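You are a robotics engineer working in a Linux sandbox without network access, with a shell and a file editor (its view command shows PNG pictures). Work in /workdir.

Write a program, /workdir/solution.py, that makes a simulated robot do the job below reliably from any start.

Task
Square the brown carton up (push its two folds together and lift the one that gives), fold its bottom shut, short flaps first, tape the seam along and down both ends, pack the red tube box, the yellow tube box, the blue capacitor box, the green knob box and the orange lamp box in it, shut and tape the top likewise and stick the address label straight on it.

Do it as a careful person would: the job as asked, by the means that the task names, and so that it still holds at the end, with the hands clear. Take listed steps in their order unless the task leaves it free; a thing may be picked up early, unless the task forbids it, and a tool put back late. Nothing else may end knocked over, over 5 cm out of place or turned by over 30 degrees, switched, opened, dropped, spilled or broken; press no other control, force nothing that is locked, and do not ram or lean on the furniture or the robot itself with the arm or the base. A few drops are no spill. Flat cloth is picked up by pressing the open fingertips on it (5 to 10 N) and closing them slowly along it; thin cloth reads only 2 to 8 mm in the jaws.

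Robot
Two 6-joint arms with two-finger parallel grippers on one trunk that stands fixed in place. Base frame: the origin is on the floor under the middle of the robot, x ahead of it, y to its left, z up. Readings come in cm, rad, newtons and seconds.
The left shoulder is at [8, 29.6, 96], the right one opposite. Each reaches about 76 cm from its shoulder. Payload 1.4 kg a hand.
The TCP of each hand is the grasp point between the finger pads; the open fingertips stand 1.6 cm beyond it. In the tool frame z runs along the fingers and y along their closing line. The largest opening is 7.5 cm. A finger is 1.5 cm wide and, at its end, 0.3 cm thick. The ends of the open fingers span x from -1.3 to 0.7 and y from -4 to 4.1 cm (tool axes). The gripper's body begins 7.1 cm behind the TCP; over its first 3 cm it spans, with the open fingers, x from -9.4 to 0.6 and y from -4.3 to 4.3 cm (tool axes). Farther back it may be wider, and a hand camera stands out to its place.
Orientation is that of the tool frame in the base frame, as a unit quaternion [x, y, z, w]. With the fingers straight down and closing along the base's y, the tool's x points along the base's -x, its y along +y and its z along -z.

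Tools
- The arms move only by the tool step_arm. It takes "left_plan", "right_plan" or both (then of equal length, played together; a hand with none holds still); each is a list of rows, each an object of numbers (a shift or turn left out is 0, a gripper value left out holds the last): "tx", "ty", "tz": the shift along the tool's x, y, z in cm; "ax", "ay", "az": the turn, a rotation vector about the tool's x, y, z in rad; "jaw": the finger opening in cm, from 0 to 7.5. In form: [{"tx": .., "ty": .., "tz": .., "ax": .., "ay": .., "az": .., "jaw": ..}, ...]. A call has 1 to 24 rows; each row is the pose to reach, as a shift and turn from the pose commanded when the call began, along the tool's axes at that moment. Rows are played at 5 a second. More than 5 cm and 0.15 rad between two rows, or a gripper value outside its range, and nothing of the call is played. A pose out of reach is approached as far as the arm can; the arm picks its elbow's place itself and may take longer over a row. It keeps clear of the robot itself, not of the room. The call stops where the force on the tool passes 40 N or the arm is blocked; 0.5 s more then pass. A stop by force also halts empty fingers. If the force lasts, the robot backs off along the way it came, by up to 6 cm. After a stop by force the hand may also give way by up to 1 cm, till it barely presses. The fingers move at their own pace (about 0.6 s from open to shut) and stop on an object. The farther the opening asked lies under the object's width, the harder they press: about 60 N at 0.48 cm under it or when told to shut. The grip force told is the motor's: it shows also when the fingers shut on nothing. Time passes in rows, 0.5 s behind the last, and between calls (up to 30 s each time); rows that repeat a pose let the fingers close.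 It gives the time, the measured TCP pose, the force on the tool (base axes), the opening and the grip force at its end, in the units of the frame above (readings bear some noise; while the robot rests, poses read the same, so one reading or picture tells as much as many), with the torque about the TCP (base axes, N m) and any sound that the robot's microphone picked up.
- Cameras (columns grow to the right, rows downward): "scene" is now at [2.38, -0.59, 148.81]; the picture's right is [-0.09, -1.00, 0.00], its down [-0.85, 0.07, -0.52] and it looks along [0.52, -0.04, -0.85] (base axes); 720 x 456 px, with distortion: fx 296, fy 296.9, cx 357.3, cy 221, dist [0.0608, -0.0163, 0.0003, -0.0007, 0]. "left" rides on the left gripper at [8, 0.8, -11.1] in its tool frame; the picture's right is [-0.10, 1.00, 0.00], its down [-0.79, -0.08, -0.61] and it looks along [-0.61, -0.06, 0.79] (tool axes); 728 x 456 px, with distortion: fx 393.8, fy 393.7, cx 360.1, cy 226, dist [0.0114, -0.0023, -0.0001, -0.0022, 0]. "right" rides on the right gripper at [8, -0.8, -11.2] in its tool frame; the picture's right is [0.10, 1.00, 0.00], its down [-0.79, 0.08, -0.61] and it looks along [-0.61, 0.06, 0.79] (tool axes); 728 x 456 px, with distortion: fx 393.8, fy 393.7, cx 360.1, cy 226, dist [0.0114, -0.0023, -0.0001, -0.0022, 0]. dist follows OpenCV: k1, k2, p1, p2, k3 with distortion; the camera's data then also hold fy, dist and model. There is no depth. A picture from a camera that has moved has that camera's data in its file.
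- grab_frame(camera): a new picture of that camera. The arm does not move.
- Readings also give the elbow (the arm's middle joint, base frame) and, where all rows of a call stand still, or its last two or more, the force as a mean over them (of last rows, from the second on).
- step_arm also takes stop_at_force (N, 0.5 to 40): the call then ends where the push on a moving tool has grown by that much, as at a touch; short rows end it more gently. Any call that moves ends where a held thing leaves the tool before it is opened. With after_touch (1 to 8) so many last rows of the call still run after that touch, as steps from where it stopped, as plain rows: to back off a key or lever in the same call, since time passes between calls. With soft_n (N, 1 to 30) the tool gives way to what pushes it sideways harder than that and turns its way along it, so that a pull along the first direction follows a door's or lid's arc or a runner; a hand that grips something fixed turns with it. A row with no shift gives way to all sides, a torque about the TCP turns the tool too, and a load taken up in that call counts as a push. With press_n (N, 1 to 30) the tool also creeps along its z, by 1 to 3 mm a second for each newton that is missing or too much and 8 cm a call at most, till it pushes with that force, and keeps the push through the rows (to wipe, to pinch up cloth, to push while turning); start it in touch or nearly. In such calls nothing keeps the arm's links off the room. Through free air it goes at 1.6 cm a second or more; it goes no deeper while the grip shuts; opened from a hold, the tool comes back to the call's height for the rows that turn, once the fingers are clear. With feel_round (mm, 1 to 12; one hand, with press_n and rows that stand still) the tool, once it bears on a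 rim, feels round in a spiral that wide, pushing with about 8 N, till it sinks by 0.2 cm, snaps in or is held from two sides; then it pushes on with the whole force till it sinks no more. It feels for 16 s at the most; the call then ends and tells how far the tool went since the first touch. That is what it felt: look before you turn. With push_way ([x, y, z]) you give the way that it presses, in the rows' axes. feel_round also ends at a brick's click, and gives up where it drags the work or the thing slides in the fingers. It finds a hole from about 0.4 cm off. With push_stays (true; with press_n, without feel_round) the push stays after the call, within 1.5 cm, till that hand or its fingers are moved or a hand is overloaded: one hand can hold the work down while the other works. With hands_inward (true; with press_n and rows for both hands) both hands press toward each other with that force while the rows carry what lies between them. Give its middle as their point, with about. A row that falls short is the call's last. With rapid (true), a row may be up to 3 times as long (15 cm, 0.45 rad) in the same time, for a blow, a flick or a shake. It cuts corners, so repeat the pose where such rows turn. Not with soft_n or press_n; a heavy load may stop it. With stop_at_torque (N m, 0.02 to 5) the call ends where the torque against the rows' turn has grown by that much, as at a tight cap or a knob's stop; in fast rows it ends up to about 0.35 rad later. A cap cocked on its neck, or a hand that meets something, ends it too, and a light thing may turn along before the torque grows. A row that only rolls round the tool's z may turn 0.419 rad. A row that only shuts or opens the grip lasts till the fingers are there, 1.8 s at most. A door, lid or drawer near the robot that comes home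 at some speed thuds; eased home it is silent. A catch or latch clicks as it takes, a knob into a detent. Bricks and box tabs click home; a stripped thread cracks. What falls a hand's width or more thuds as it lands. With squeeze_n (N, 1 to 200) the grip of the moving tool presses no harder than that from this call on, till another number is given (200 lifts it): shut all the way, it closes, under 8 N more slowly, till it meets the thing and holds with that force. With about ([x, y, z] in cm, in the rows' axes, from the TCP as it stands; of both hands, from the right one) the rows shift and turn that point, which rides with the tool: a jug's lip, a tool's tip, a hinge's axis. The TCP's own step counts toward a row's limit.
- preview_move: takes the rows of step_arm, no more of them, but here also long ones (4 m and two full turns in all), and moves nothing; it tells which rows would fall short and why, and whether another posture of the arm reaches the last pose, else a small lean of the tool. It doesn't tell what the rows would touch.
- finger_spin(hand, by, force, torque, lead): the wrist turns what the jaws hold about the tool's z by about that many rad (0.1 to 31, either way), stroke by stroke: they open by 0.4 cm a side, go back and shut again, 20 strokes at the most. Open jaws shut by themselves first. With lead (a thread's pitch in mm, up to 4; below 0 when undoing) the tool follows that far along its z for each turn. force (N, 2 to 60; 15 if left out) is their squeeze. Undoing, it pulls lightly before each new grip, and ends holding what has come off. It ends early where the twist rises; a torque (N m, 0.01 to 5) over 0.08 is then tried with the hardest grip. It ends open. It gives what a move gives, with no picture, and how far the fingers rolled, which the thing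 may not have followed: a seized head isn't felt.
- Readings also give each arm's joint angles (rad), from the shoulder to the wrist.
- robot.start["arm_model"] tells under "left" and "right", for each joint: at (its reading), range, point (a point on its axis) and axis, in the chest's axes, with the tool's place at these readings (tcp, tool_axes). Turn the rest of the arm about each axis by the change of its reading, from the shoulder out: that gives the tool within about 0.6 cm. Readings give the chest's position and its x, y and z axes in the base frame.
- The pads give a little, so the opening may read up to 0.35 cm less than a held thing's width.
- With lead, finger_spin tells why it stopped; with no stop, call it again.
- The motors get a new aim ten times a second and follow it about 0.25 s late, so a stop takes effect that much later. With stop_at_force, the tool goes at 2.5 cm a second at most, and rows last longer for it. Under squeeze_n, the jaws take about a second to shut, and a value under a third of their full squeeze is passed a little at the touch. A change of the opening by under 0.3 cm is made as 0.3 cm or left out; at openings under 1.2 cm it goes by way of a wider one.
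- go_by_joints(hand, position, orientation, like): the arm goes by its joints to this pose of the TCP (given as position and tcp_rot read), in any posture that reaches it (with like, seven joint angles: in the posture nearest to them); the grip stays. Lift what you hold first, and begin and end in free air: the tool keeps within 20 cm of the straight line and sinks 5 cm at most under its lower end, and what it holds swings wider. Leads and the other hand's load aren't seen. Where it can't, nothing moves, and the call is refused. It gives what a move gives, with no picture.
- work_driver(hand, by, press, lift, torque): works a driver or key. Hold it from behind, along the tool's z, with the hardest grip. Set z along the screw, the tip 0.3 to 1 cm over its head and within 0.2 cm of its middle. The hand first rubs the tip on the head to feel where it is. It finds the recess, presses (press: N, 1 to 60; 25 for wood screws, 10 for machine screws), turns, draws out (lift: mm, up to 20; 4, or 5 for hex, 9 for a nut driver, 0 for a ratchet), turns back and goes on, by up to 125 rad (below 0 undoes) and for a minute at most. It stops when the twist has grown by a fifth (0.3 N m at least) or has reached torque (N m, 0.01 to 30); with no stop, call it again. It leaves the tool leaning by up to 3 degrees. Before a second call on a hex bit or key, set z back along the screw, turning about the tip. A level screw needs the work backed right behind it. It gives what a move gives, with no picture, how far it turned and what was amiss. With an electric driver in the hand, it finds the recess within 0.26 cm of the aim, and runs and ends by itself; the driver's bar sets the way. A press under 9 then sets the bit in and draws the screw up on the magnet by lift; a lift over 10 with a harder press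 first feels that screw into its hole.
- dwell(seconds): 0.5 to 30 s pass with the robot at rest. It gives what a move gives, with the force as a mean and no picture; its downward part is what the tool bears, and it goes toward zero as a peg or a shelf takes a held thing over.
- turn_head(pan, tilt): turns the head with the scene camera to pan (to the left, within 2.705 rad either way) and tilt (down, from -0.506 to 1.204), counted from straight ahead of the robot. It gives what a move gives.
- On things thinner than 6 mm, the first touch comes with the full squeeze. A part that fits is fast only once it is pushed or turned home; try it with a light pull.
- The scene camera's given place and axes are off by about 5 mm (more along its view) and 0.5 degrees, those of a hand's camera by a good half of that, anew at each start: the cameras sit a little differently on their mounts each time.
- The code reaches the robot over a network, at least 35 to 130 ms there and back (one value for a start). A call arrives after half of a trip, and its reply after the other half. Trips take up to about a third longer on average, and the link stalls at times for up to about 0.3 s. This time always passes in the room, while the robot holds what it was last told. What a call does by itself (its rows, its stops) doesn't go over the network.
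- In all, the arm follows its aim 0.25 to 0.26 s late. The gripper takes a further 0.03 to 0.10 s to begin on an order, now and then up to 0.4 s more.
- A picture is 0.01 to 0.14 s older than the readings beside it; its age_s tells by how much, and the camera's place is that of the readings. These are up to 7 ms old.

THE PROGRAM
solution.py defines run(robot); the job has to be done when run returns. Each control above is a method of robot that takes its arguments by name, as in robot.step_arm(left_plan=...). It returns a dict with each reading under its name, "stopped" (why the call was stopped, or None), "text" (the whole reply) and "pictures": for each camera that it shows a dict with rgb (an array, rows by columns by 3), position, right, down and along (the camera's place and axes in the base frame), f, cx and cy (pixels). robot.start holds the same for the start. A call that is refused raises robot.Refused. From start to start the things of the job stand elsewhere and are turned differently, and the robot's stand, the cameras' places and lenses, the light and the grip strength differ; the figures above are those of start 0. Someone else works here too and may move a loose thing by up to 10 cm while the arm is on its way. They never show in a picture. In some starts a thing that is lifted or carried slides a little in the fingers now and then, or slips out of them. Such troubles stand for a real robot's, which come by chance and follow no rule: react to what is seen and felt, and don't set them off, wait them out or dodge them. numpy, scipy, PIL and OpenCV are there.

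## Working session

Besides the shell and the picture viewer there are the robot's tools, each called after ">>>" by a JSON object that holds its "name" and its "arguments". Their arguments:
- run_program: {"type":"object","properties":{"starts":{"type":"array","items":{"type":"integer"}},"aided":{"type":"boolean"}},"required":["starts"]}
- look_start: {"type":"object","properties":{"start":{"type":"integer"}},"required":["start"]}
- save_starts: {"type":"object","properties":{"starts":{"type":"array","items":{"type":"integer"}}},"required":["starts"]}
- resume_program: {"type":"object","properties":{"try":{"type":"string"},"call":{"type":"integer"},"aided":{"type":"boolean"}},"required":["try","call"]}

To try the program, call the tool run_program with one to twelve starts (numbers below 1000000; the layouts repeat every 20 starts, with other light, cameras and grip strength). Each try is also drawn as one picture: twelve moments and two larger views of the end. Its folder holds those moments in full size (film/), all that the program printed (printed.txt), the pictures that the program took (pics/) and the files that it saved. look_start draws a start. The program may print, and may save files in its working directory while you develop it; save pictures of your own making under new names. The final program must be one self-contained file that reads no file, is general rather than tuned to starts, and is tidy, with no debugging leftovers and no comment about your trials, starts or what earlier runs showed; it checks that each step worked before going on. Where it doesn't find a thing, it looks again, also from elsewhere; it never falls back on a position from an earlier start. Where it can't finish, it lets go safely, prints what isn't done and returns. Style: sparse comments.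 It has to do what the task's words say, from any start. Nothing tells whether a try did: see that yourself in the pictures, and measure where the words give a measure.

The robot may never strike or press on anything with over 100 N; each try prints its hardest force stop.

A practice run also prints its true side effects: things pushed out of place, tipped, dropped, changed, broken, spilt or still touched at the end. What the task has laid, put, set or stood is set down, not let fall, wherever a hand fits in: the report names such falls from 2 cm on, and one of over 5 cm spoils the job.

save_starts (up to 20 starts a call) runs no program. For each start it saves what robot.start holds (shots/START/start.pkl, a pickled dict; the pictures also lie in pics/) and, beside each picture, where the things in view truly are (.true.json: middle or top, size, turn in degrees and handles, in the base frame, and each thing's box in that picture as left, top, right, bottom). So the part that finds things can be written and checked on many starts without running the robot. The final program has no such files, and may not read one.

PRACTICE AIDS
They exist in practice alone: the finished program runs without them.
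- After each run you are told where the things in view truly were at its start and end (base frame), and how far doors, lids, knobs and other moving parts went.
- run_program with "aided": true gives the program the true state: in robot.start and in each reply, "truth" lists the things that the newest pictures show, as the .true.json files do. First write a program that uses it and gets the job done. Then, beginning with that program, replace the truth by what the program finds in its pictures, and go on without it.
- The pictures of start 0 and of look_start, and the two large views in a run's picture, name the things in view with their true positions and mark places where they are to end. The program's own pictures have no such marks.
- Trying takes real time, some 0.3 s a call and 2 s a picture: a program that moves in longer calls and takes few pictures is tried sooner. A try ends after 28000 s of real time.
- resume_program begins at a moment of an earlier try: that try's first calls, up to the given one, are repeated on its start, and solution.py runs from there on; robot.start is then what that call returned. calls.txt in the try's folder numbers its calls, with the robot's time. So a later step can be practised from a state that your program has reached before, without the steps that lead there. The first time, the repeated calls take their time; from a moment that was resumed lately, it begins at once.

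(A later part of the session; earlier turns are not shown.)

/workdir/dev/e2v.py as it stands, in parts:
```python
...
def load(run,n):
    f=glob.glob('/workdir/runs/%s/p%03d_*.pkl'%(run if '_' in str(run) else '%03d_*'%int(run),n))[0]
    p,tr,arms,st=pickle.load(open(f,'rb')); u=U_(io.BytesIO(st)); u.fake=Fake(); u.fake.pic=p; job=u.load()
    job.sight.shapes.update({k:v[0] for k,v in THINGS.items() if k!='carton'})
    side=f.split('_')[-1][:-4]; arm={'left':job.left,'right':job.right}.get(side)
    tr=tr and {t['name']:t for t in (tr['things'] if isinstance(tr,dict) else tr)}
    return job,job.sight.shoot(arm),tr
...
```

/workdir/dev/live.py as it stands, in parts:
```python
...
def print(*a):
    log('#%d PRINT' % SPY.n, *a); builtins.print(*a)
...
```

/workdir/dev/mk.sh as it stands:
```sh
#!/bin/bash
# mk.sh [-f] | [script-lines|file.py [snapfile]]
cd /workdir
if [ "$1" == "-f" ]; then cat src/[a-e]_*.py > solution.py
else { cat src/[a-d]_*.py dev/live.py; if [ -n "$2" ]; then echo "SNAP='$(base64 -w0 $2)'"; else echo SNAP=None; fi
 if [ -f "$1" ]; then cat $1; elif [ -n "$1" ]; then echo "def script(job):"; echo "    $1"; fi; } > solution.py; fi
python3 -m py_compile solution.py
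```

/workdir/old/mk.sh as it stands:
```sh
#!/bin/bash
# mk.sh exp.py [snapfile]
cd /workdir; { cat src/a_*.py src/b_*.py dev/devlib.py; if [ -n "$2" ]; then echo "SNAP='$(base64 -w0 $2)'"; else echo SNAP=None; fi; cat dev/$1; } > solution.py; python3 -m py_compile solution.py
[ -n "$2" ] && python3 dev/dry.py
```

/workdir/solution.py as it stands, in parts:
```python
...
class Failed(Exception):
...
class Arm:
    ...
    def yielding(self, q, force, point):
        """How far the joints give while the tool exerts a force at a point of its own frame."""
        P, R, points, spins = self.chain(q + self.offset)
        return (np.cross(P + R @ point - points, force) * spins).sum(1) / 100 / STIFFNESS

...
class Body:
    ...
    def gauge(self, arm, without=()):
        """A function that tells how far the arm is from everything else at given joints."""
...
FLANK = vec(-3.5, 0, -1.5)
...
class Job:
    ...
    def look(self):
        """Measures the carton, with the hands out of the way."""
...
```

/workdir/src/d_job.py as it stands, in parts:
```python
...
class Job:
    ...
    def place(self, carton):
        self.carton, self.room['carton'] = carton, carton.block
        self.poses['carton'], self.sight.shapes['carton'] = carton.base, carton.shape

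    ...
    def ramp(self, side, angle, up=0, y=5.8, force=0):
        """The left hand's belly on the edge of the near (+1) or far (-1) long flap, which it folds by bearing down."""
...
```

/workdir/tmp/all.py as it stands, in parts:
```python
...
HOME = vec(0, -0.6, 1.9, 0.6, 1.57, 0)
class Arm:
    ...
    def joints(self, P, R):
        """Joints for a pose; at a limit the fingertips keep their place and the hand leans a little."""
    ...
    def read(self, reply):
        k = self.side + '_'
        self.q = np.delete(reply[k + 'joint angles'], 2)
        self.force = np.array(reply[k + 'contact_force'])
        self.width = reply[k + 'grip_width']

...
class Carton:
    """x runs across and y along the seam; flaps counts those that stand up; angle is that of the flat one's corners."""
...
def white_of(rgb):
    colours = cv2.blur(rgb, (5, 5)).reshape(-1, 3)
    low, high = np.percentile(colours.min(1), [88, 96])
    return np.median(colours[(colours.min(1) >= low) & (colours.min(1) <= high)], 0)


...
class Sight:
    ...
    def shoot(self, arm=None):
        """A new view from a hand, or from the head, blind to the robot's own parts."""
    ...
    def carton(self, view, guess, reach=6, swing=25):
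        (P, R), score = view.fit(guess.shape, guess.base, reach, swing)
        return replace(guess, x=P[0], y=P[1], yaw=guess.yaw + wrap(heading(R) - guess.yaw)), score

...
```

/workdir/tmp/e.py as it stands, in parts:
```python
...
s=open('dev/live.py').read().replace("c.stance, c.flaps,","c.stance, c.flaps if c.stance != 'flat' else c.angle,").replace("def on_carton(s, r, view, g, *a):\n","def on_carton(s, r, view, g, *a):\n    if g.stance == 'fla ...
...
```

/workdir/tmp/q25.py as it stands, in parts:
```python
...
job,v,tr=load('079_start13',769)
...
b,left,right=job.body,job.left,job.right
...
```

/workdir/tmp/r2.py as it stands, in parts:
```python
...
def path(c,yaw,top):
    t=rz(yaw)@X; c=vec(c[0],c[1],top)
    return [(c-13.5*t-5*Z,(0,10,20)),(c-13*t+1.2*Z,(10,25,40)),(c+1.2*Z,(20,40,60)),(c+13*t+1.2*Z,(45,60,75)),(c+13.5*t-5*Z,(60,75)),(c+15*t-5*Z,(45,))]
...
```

```bash
cd /workdir && cat > dev/probe_shut.py <<'E'


_hold, _steps, _look = Job.hold, Job.steps, Job.look
def hold(self, force=13):
    c = self.carton
    if not getattr(self, 'injected', 0):
        self.injected = 1
        raise Failed(f'injected; swing {self.swing} carton {c.x:.1f} {c.y:.1f} {c.yaw:.0f}')
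    g = self.body.gauge(self.left, set(self.room) - {'platform'})
    aim = self.left.goal + self.left.yielding(self.left.goal, -force * Z, FLANK)
    print(f'hold {force} swing {self.swing} carton {c.x:.1f} {c.y:.1f} {c.yaw:.0f} gap true {g(aim):.1f} raw {g(aim - self.left.offset):.1f}')
    _hold(self, force)
def end():
    raise RuntimeError('the probe ends here, after the bottom')
Job.hold = hold
Job.aslant = property(lambda s: (34.5, min(s.bench[1], -3), 19))
Job.steps = lambda s: _steps(s)[:5] + [('end', end)]
E
cat src/[a-e]_*.py dev/probe_shut.py > solution.py && python3 -m py_compile solution.py
```

```text
(no output)
```

>>> {"name": "run_program", "arguments": {"starts": [401,415,406,410]}}

```text
start 401: the program crashed; ended at 1149 s after 443 calls; force stops 0; side effects: none; picture: runs/087_start401/film.png
truly, at the start (base frame, cm): brown carton middle [41.3, -6.8, 74.2], turned -101.0 degrees; red tube box middle [28.0, 10.0, 76.0], turned -92.0 degrees; brown carton inside top [36.9, -5.9, 82.8], turned -101.0 degrees; yellow tube box middle [43.1, 30.4, 76.0], turned 98.0 degrees; blue capacitor box middle [50.7, 19.7, 75.5], turned 27.0 degrees; green knob box middle [39.7, 21.2, 75.6], turned 49.0 degrees; orange lamp box middle [26.7, -43.4, 75.5], turned -143.0 degrees; address label middle [62.4, 16.6, 81.5], turned -81.0 degrees; red tape gun middle [43.4, -48.3, 76.9], turned 10.0 degrees; brown carton left bottom flap middle [33.1, -1.6, 74.9], turned to 0.0 degrees (shut 90.0, open 0.0); brown carton right bottom flap middle [28.5, -25.2, 74.5], turned to -0.0 degrees (shut 90.0, open 0.0); brown carton front bottom flap middle [32.1, -5.0, 74.2], turned to 0.0 degrees (shut 90.0, open 0.0); brown carton right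 wall middle [37.3, -26.9, 74.5], turned to 2.0 degrees (shut 90.0, open 0.0); brown carton left wall middle [41.9, -3.3, 74.9], turned to 2.0 degrees (shut 90.0, open 0.0); brown carton back bottom flap middle [28.8, -21.6, 75.2], turned to 0.0 degrees (shut 90.0, open 0.0); brown carton back wall middle [38.0, -23.4, 75.2], turned to 178.0 degrees (shut 90.0, open 0.0)
truly, at the end (base frame, cm): brown carton middle [44.1, 0.5, 87.6], turned 111.0 degrees; red tube box middle [42.9, 37.8, 76.0], turned -90.0 degrees; brown carton inside top [36.0, -2.5, 92.1], turned 111.0 degrees; yellow tube box middle [24.7, 36.0, 76.0], turned 179.0 degrees; blue capacitor box middle [32.1, 38.8, 75.5], turned -180.0 degrees; green knob box middle [30.7, 25.4, 75.6], turned 135.0 degrees; orange lamp box middle [26.7, -43.4, 75.5], turned -143.0 degrees; address label middle [62.4, 16.6, 81.5], turned -81.0 degrees; brown carton left bottom flap middle [38.8, -9.8, 92.3], turned to 90.0 degrees (shut 90.0, open 0.0); brown carton left wall middle [40.2, -13.8, 87.6], turned to 89.0 degrees (shut 90.0, open 0.0); brown carton right bottom flap middle [33.1, 4.9, 92.3], turned to 90.0 degrees (shut 90.0, open 0.0); brown carton back bottom flap middle [31.8, -3.8, 92.7], turned to 90.3 degrees (shut 90.0, open 0.0); brown carton right wall middle [31.7, 9.0, 87.6], turned to 89.0 degrees (shut 90.0, open 0.0); brown carton front bottom flap middle [40.1, -1.0, 92.7], turned to 90.2 degrees (shut 90.0, open 0.0); brown carton back wall middle [27.8, -5.3, 87.6], turned to 91.0 degrees (shut 90.0, open 0.0); roll of packing paper middle [64.0, 33.8, 89.0], turned -90.0 degrees
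truly, parts that move: brown carton left bottom flap turns from 90 (shut) to 0 (open) degrees: 0 at the start, 0 to 119.1 on the way, 90 at the end; brown carton right bottom flap turns from 90 (shut) to 0 (open) degrees: -0 at the start, -0 to 118 on the way, 90 at the end; brown carton front bottom flap turns from 90 (shut) to 0 (open) degrees: 0 at the start, 0 to 90.3 on the way, 90.2 at the end; brown carton right wall turns from 90 (shut) to 0 (open) degrees: 2 at the start, 2 to 135 on the way, 89 at the end; brown carton left wall turns from 90 (shut) to 0 (open) degrees: 2 at the start, 2 to 135 on the way, 89 at the end; brown carton back bottom flap turns from 90 (shut) to 0 (open) degrees: 0 at the start, 0 to 90.3 on the way, 90.3 at the end; brown carton back wall turns from 90 (shut) to 0 (open) degrees: 178 at the start, 45 to 178 on the way, 91 at the end; brown carton right top flap turns from 90 (shut) to 0 (open) degrees: -0 at the start, -0 to -0 on the way, -0 at the end
Trying again: injected; swing 97 carton 35.8 -2.5 19
hold 13 swing 97 carton 36.3 -2.5 18 gap true 6.9 raw 6.2
hold 18 swing 97 carton 35.7 -3.0 21 gap true 6.3 raw 5.6
hold 13 swing 97 carton 36.2 -2.2 20 gap true 6.9 raw 6.2
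hold 18 swing 97 carton 36.2 -2.2 20 gap true 6.3 raw 5.6
Traceback (most recent call last):
  File "solution.py", line 1913, in run
    todo[0][1]()
    ~~~~~~~~~~^^
  File "solution.py", line 1932, in end
    raise RuntimeError('the probe ends here, after the bottom')
RuntimeError: the probe ends here, after the bottom

start 415: the program crashed; ended at 1124 s after 453 calls; force stops 0; side effects: none; picture: runs/087_start415/film.png
truly, at the start (base frame, cm): brown carton middle [31.9, -5.7, 74.2], turned -96.0 degrees; red tube box middle [28.7, 11.5, 76.0], turned 86.0 degrees; brown carton inside top [27.4, -5.2, 82.8], turned -96.0 degrees; yellow tube box middle [24.4, 23.5, 76.0], turned -107.0 degrees; blue capacitor box middle [51.3, -7.0, 75.5], turned 157.0 degrees; green knob box middle [41.8, 19.9, 75.6], turned -126.0 degrees; orange lamp box middle [26.5, -46.9, 75.5], turned -166.0 degrees; address label middle [53.4, 13.5, 81.5], turned -76.0 degrees; brown carton left wall middle [32.2, -2.2, 74.9], turned to 2.0 degrees (shut 90.0, open 0.0); brown carton back wall middle [30.1, -22.6, 75.2], turned to 178.0 degrees (shut 90.0, open 0.0); brown carton front top flap middle [41.2, -6.7, 74.2], turned to 0.0 degrees (shut 90.0, open 0.0); brown carton left top flap middle [41.2, -3.2, 74.9], turned to 0.0 degrees (shut 90.0, open 0.0); brown carton front bottom flap middle [22.5, -4.7, 74.2], turned to 0.0 degrees (shut 90.0, open 0.0); brown carton left bottom flap middle [23.3, -1.2, 74.9], turned to 0.0 degrees (shut 90.0, open 0.0); brown carton back top flap middle [39.4, -23.6, 75.2], turned to 0.0 degrees (shut 90.0, open 0.0); brown carton back bottom flap middle [20.7, -21.6, 75.2], turned to 0.0 degrees (shut 90.0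, open 0.0)
truly, at the end (base frame, cm): brown carton middle [43.1, -1.9, 87.6], turned 114.0 degrees; red tube box middle [34.6, 32.9, 76.0], turned 136.0 degrees; brown carton inside top [35.2, -5.5, 92.1], turned 114.0 degrees; yellow tube box middle [24.8, 24.8, 76.0], turned -178.0 degrees; blue capacitor box middle [29.8, -52.2, 75.5], turned 1.0 degrees; green knob box middle [24.8, 37.7, 75.6], turned 1.0 degrees; orange lamp box middle [22.9, -56.9, 75.5], turned -92.0 degrees; address label middle [53.4, 13.5, 81.5], turned -76.0 degrees; brown carton left bottom flap middle [38.5, -12.3, 92.3], turned to 90.0 degrees (shut 90.0, open 0.0); brown carton left wall middle [40.1, -16.3, 87.6], turned to 87.7 degrees (shut 90.0, open 0.0); brown carton back bottom flap middle [31.0, -6.7, 92.7], turned to 90.3 degrees (shut 90.0, open 0.0); brown carton front bottom flap middle [39.2, -3.7, 92.7], turned to 90.2 degrees (shut 90.0, open 0.0); brown carton back wall middle [27.1, -8.5, 87.6], turned to 92.3 degrees (shut 90.0, open 0.0); roll of packing paper middle [59.0, 33.8, 89.0], turned -90.0 degrees; brown carton right bottom flap middle [31.7, 1.9, 92.3], turned to 90.0 degrees (shut 90.0, open 0.0); brown carton right wall middle [30.0, 5.9, 87.6], turned to 87.7 degrees (shut 90.0, open 0.0)
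truly, parts that move: brown carton left wall turns from 90 (shut) to 0 (open) degrees: 2 at the start, 2 to 135 on the way, 87.7 at the end; brown carton back wall turns from 90 (shut) to 0 (open) degrees: 178 at the start, 45 to 178 on the way, 92.3 at the end; brown carton front top flap turns from 90 (shut) to 0 (open) degrees: 0 at the start, -6.6 to 1.7 on the way, 0 at the end; brown carton left top flap turns from 90 (shut) to 0 (open) degrees: 0 at the start, 0 to 0.1 on the way, 0.1 at the end; brown carton front bottom flap turns from 90 (shut) to 0 (open) degrees: 0 at the start, -1.5 to 90.3 on the way, 90.2 at the end; brown carton left bottom flap turns from 90 (shut) to 0 (open) degrees: 0 at the start, 0 to 117.7 on the way, 90 at the end; brown carton back top flap turns from 90 (shut) to 0 (open) degrees: 0 at the start, -0.7 to 8.4 on the way, 0.7 at the end; brown carton back bottom flap turns from 90 (shut) to 0 (open) degrees: 0 at the start, -1.5 to 90.3 on the way, 90.3 at the end
Trying again: injected; swing 97 carton 35.9 -4.5 22
hold 13 swing 97 carton 35.7 -4.7 21 gap true 6.5 raw 5.1
hold 18 swing 97 carton 34.7 -5.3 24 gap true 5.6 raw 4.4
hold 13 swing 97 carton 34.9 -4.8 23 gap true 5.9 raw 4.9
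hold 18 swing 97 carton 34.9 -4.8 23 gap true 4.2 raw 4.2
Traceback (most recent call last):
  File "solution.py", line 1913, in run
    todo[0][1]()
    ~~~~~~~~~~^^
  File "solution.py", line 1932, in end
    raise RuntimeError('the probe ends here, after the bottom')
RuntimeError: the probe ends here, after the bottom

start 406: the program crashed; ended at 1494 s after 569 calls; force stops 0; side effects: none; picture: runs/087_start406/film.png
truly, at the start (base frame, cm): brown carton middle [45.8, 0.7, 74.2], turned -105.0 degrees; red tube box middle [35.5, 19.1, 76.0], turned -89.0 degrees; brown carton inside top [41.5, 1.8, 82.8], turned -105.0 degrees; yellow tube box middle [47.4, 36.7, 76.0], turned -165.0 degrees; blue capacitor box middle [47.9, 21.6, 75.5], turned -124.0 degrees; green knob box middle [30.4, 31.6, 75.6], turned 20.0 degrees; orange lamp box middle [36.0, -36.1, 75.5], turned -138.0 degrees; address label middle [69.3, 23.1, 81.5], turned -86.0 degrees; brown carton left bottom flap middle [38.0, 6.4, 74.9], turned to 0.0 degrees (shut 90.0, open 0.0); red tape gun middle [48.4, -38.3, 76.9], turned 10.0 degrees; brown carton front bottom flap middle [36.7, 3.1, 74.2], turned to 0.0 degrees (shut 90.0, open 0.0); brown carton left wall middle [46.7, 4.1, 74.9], turned to 2.0 degrees (shut 90.0, open 0.0); brown carton right bottom flap middle [31.8, -16.8, 74.5], turned to -0.0 degrees (shut 90.0, open 0.0); brown carton right wall middle [40.5, -19.1, 74.5], turned to 2.0 degrees (shut 90.0, open 0.0); brown carton back bottom flap middle [32.3, -13.3, 75.2], turned to 0.0 degrees (shut 90.0, open 0.0); brown carton back wall middle [41.4, -15.7, 75.2], turned to 178.0 degrees (shut 90.0, open 0.0)
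truly, at the end (base frame, cm): brown carton middle [45.0, 0.4, 87.6], turned 110.0 degrees; red tube box middle [48.9, 47.9, 76.0], turned -91.0 degrees; brown carton inside top [36.8, -2.6, 92.1], turned 110.0 degrees; yellow tube box middle [29.6, 45.7, 76.0], turned -179.0 degrees; blue capacitor box middle [38.6, 47.6, 75.5], turned -1.0 degrees; green knob box middle [30.4, 31.6, 75.6], turned 20.0 degrees; orange lamp box middle [29.8, -44.6, 75.5], turned 180.0 degrees; address label middle [69.3, 23.1, 81.5], turned -86.0 degrees; brown carton left bottom flap middle [39.5, -9.8, 92.3], turned to 90.0 degrees (shut 90.0, open 0.0); brown carton left wall middle [40.8, -13.9, 87.6], turned to 88.7 degrees (shut 90.0, open 0.0); brown carton right bottom flap middle [34.0, 5.0, 92.3], turned to 90.0 degrees (shut 90.0, open 0.0); brown carton back bottom flap middle [32.6, -3.7, 92.7], turned to 90.3 degrees (shut 90.0, open 0.0); brown carton right wall middle [32.6, 9.1, 87.6], turned to 88.7 degrees (shut 90.0, open 0.0); brown carton front bottom flap middle [40.9, -1.1, 92.7], turned to 90.1 degrees (shut 90.0, open 0.0); brown carton back wall middle [28.5, -5.2, 87.6], turned to 91.3 degrees (shut 90.0, open 0.0); brown carton left top flap middle [40.8, -13.8, 78.7], turned to 0.6 degrees (shut 90.0, open 0.0)
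truly, parts that move: brown carton left bottom flap turns from 90 (shut) to 0 (open) degrees: 0 at the start, 0 to 118.4 on the way, 90 at the end; brown carton front bottom flap turns from 90 (shut) to 0 (open) degrees: 0 at the start, 0 to 90.3 on the way, 90.1 at the end; brown carton left wall turns from 90 (shut) to 0 (open) degrees: 2 at the start, 2 to 135 on the way, 88.7 at the end; brown carton right bottom flap turns from 90 (shut) to 0 (open) degrees: -0 at the start, -0 to 120.7 on the way, 90 at the end; brown carton right wall turns from 90 (shut) to 0 (open) degrees: 2 at the start, 2 to 89.7 on the way, 88.7 at the end; brown carton back bottom flap turns from 90 (shut) to 0 (open) degrees: 0 at the start, -0.1 to 90.3 on the way, 90.3 at the end; brown carton back wall turns from 90 (shut) to 0 (open) degrees: 178 at the start, 45 to 178 on the way, 91.3 at the end; brown carton right top flap turns from 90 (shut) to 0 (open) degrees: -0 at the start, -0 to -0 on the way, -0 at the end
Trying again: injected; swing 97 carton 36.5 -2.2 20
hold 13 swing 97 carton 34.3 -3.8 22 gap true 5.7 raw 6.0
hold 18 swing 97 carton 32.6 -4.0 26 gap true 4.0 raw 4.3
hold 13 swing 97 carton 37.1 -2.6 20 gap true 6.9 raw 6.3
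hold 18 swing 97 carton 37.1 -2.6 20 gap true 6.3 raw 5.7
Trying again: the tape does not take on the end
hold 13 swing 97 carton 37.1 -2.6 20 gap true 6.9 raw 6.3
hold 18 swing 97 carton 37.1 -2.6 20 gap true 6.3 raw 5.7
Trying again: the tape does not take on the end
hold 13 swing 97 carton 37.1 -2.6 20 gap true 6.9 raw 6.3
hold 18 swing 97 carton 37.1 -2.6 20 gap true 6.3 raw 5.7
Traceback (most recent call last):
  File "solution.py", line 1913, in run
    todo[0][1]()
    ~~~~~~~~~~^^
  File "solution.py", line 1932, in end
    raise RuntimeError('the probe ends here, after the bottom')
RuntimeError: the probe ends here, after the bottom

start 410: the program ran to its end; ended at 1170 s after 469 calls; force stops 0; side effects: none; picture: runs/087_start410/film.png
truly, at the start (base frame, cm): brown carton middle [49.0, -0.7, 74.2], turned -90.0 degrees; red tube box middle [36.5, 17.1, 76.0], turned -71.0 degrees; brown carton inside top [44.5, -0.7, 82.8], turned -90.0 degrees; yellow tube box middle [49.8, 18.7, 76.0], turned -156.0 degrees; blue capacitor box middle [56.7, 34.2, 75.5], turned 75.0 degrees; green knob box middle [59.4, 24.4, 75.6], turned -100.0 degrees; orange lamp box middle [38.5, -36.7, 75.5], turned -170.0 degrees; address label middle [68.5, 20.8, 81.5], turned -90.0 degrees; brown carton front bottom flap middle [39.6, -0.7, 74.2], turned to 0.0 degrees (shut 90.0, open 0.0); brown carton left bottom flap middle [40.0, 2.8, 74.9], turned to 0.0 degrees (shut 90.0, open 0.0); brown carton back bottom flap middle [39.6, -17.7, 75.2], turned to 0.0 degrees (shut 90.0, open 0.0); brown carton left wall middle [49.0, 2.8, 74.9], turned to 2.0 degrees (shut 90.0, open 0.0); brown carton right bottom flap middle [40.0, -21.2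, 74.5], turned to -0.0 degrees (shut 90.0, open 0.0); brown carton back wall middle [49.0, -17.7, 75.2], turned to 178.0 degrees (shut 90.0, open 0.0); brown carton left top flap middle [58.0, 2.8, 74.9], turned to 0.0 degrees (shut 90.0, open 0.0); brown carton front top flap middle [58.4, -0.7, 74.2], turned to 0.0 degrees (shut 90.0, open 0.0)
truly, at the end (base frame, cm): brown carton middle [26.8, -5.9, 87.6], turned -73.0 degrees; red tube box middle [50.8, 43.1, 76.0], turned -91.0 degrees; brown carton inside top [35.1, -3.4, 92.1], turned -73.0 degrees; yellow tube box middle [36.5, 41.7, 76.0], turned -89.0 degrees; blue capacitor box middle [56.7, 34.2, 75.5], turned 75.0 degrees; green knob box middle [59.4, 24.4, 75.6], turned -100.0 degrees; orange lamp box middle [33.9, -50.7, 75.5], turned -91.0 degrees; address label middle [68.5, 20.8, 81.5], turned -90.0 degrees; brown carton right bottom flap middle [37.6, -11.2, 92.3], turned to 89.7 degrees (shut 90.0, open 0.0); brown carton right wall middle [38.7, -15.4, 87.6], turned to 87.8 degrees (shut 90.0, open 0.0); brown carton front bottom flap middle [31.0, -4.6, 92.7], turned to 89.6 degrees (shut 90.0, open 0.0); brown carton back bottom flap middle [39.5, -2.8, 92.7], turned to 89.9 degrees (shut 90.0, open 0.0); brown carton left bottom flap middle [32.8, 3.8, 92.3], turned to 89.7 degrees (shut 90.0, open 0.0); brown carton left wall middle [31.7, 8.0, 87.6], turned to 87.8 degrees (shut 90.0, open 0.0); brown carton back wall middle [43.6, -1.5, 87.6], turned to 92.2 degrees (shut 90.0, open 0.0)
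truly, parts that move: brown carton front bottom flap turns from 90 (shut) to 0 (open) degrees: 0 at the start, -0.1 to 90.3 on the way, 89.6 at the end; brown carton left bottom flap turns from 90 (shut) to 0 (open) degrees: 0 at the start, 0 to 119.1 on the way, 89.7 at the end; brown carton back bottom flap turns from 90 (shut) to 0 (open) degrees: 0 at the start, -0.1 to 90.3 on the way, 89.9 at the end; brown carton left wall turns from 90 (shut) to 0 (open) degrees: 2 at the start, 2 to 135 on the way, 87.8 at the end; brown carton right bottom flap turns from 90 (shut) to 0 (open) degrees: -0 at the start, -0 to 120.2 on the way, 89.7 at the end; brown carton back wall turns from 90 (shut) to 0 (open) degrees: 178 at the start, 45 to 178 on the way, 92.2 at the end; brown carton left top flap turns from 90 (shut) to 0 (open) degrees: 0 at the start, -1.3 to 2.3 on the way, 1.3 at the end; brown carton front top flap turns from 90 (shut) to 0 (open) degrees: 0 at the start, -5.4 to 3.2 on the way, 0.4 at the end
Trying again: injected; swing 97 carton 36.6 -2.1 21
hold 13 swing 97 carton 36.6 -2.2 21 gap true 6.8 raw 7.3
hold 18 swing 97 carton 36.6 -3.5 23 gap true 6.2 raw 5.8
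Trying again: the roller did not get over the edge
hold 13 swing 97 carton 36.6 -3.5 23 gap true 6.8 raw 7.3
Trying again: stopped in row 8 (right hand): the held thing left the tool; the commanded pose is now the measured one
Cannot clear the hands yet: stopped in row 1 (right hand): the held thing left the tool; the commanded pose is now the measured one
hold 13 swing 97 carton 36.6 -3.5 23 gap true 7.3 raw 6.9
hold 18 swing 97 carton 36.6 -3.5 23 gap true 6.3 raw 5.5
Trying again: the tape does not take on the seam
hold 13 swing 97 carton 36.6 -3.5 23 gap true 7.3 raw 6.9
hold 18 swing 97 carton 36.6 -3.5 23 gap true 6.3 raw 5.5
Trying again: the tape does not take on the end
hold 13 swing 97 carton 36.6 -3.5 23 gap true 7.3 raw 6.9
hold 18 swing 97 carton 36.6 -3.5 23 gap true 6.3 raw 5.5
Trying again: the tape does not take on the end
hold 13 swing 97 carton 36.6 -3.5 23 gap true 7.3 raw 6.9
Stopped: the tape does not hold. Not done: shut and tape its bottom, end.
```

```bash
cd /workdir && dev/mk.sh -f
```

```text
(no output)
```

```bash
cd /workdir && ls runs/087_start410/pics/*.png | xargs -n1 basename | sort -n | tail -22 | tr '\n' ' '; echo; python3 - <<'E'
import cv2,numpy as np,glob,os
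fs=sorted(glob.glob('runs/087_start410/pics/*.png'),key=lambda f:int(os.path.basename(f).split('_')[0]))
sc=[k for k,f in enumerate(fs) if 'scene' in f and int(os.path.basename(f).split('_')[0])>215]
ims=[]
for f in fs[-18:]:
    n=os.path.basename(f)[:-4]; im=cv2.imread(f)
    if 'scene' in n: im=cv2.resize(im[130:350,230:490],(330,280),interpolation=cv2.INTER_CUBIC)
    else: im=cv2.resize(im[:,95:633],(330,280),interpolation=cv2.INTER_AREA)
    im=(255*(im/255.)**0.75).astype(np.uint8); cv2.putText(im,n,(4,18),0,0.6,(255,255,255),2); ims.append(im)
cv2.imwrite('tmp/f1.png',np.vstack([np.hstack(ims[k:k+6]) for k in range(0,18,6)]))
E
```

```text
140_left.png 148_scene.png 160_scene.png 179_scene.png 180_scene.png 206_scene.png 224_scene.png 241_scene.png 254_scene.png 264_scene.png 302_scene.png 328_scene.png 334_right.png 344_right.png 376_right.png 393_scene.png 399_right.png 409_right.png 442_right.png 452_right.png 482_right.png 493_right.png 
```

View /workdir/tmp/f1.png

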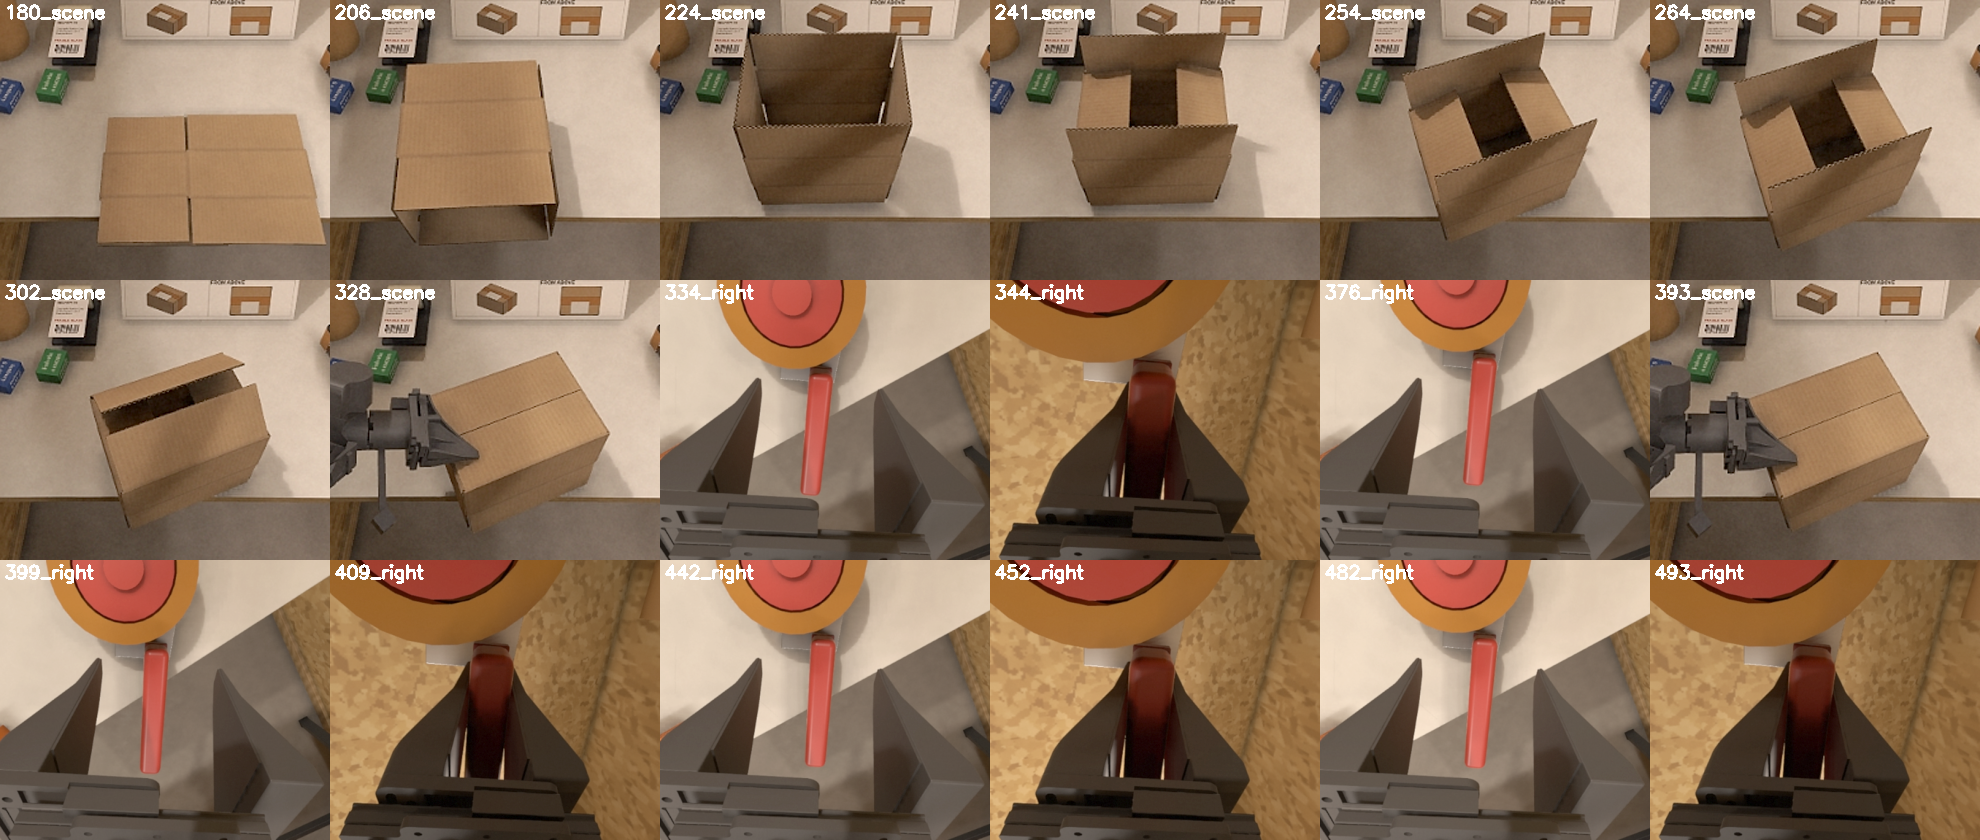

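View /workdir/runs/087_start410/film.png

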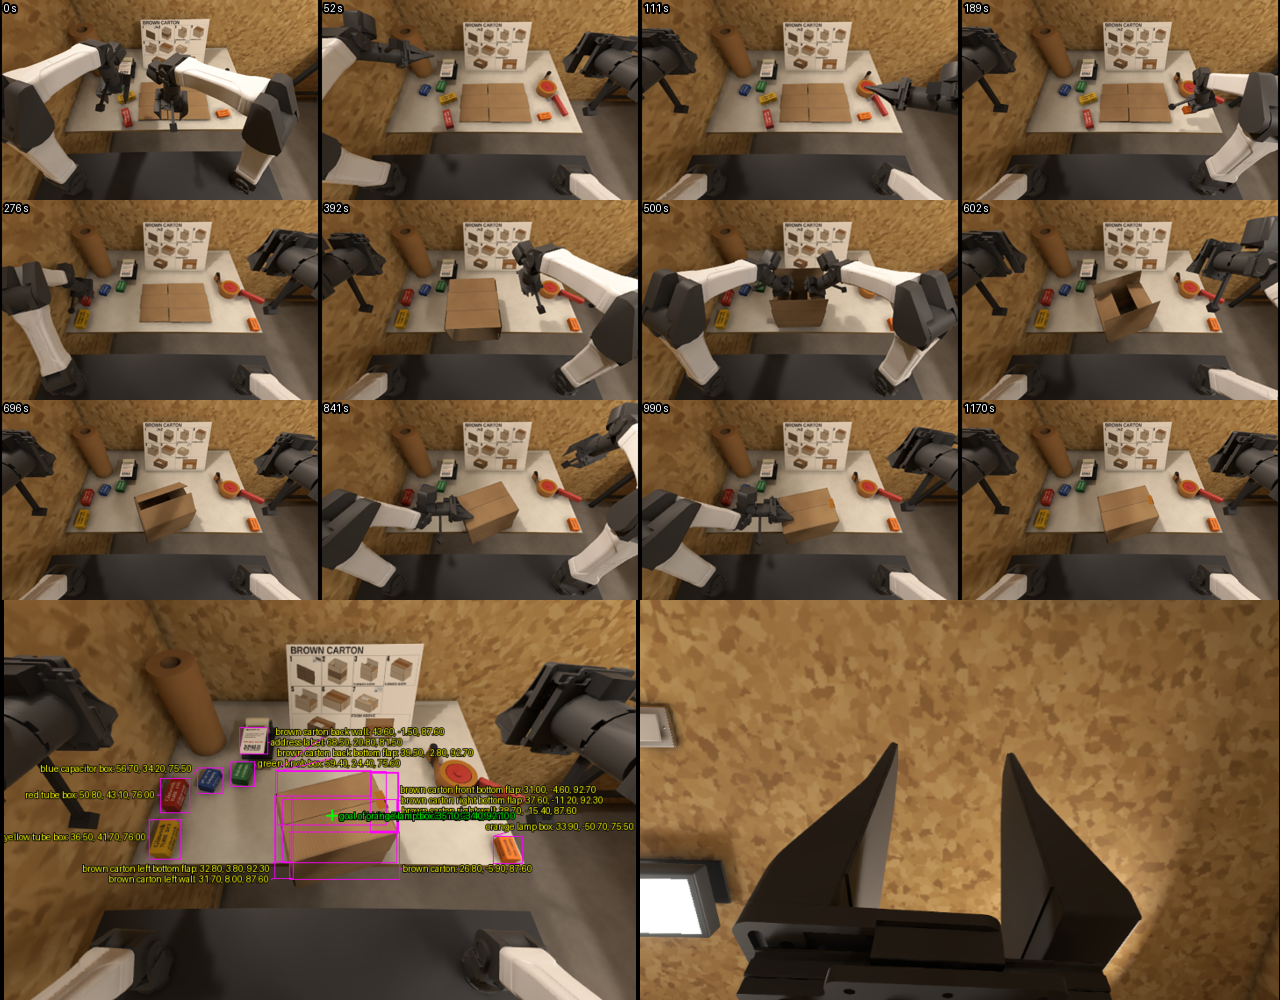

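```bash
cd /workdir; cat > tmp/q27.py <<'E'
src=open('/workdir/tmp/q25.py').read().split("if __name__")[0]; exec(src)
for n,hand in ((264,0),(302,0),(328,1),(393,1)):
    f=f'runs/087_start410/pics/{n}_scene.png'
    p=json.load(open(f[:-3]+'json')); p['rgb']=np.array(Image.open(f).convert('RGB'))
    cam=job.sight.cameras[None]; cam.skew[:]=0; cam.white=white_of(p['rgb']); b.robot.pic=p
    for a in job.arms: a.q=HOME.copy(); a.goal=HOME.copy()
    job.place(Carton('inverted',36.6,-2.2,21)); job.swing=97
    if hand: left.width=0; left.q=left.joints(*job.ramp(1,90)[0])
    w=job.sight.shoot()
    c,sc=job.sight.carton(w,Carton('inverted',36.6,-2.2,21,2*(n==264)),5,20); print(n,np.array([c.x,c.y,c.yaw,sc]))
E
python3 tmp/q27.py
```

```text
264 [37.25 -2.55 22.33  0.73]
302 [37.15 -2.51 22.09  0.81]
328 [37.15 -3.74 22.23  0.56]
393 [36.81 -3.78 23.18  0.71]
```

```bash
cd /workdir && python3 - <<'E'
import sys; sys.path.insert(0,'dev'); from ed import sub
sub('d',
("""            if not self.left.busy:
                with suppress(Failed):
                    self.look()
""","""            with suppress(Failed):
                self.look()
"""),
("[0])[0], 13) > -0.2:","[0])[0], 13) > -0.6:"))
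E
cat > dev/probe_shut.py <<'E'


def choose_swing(self):
    self.swing = 113
def turn_round(self, yaw):
    raise RuntimeError('the probe ends here, after the first strip')
Job.choose_swing, Job.turn_round = choose_swing, turn_round
E
cat src/[a-e]_*.py dev/probe_shut.py > solution.py && python3 -m py_compile solution.py
```

```text
(no output)
```

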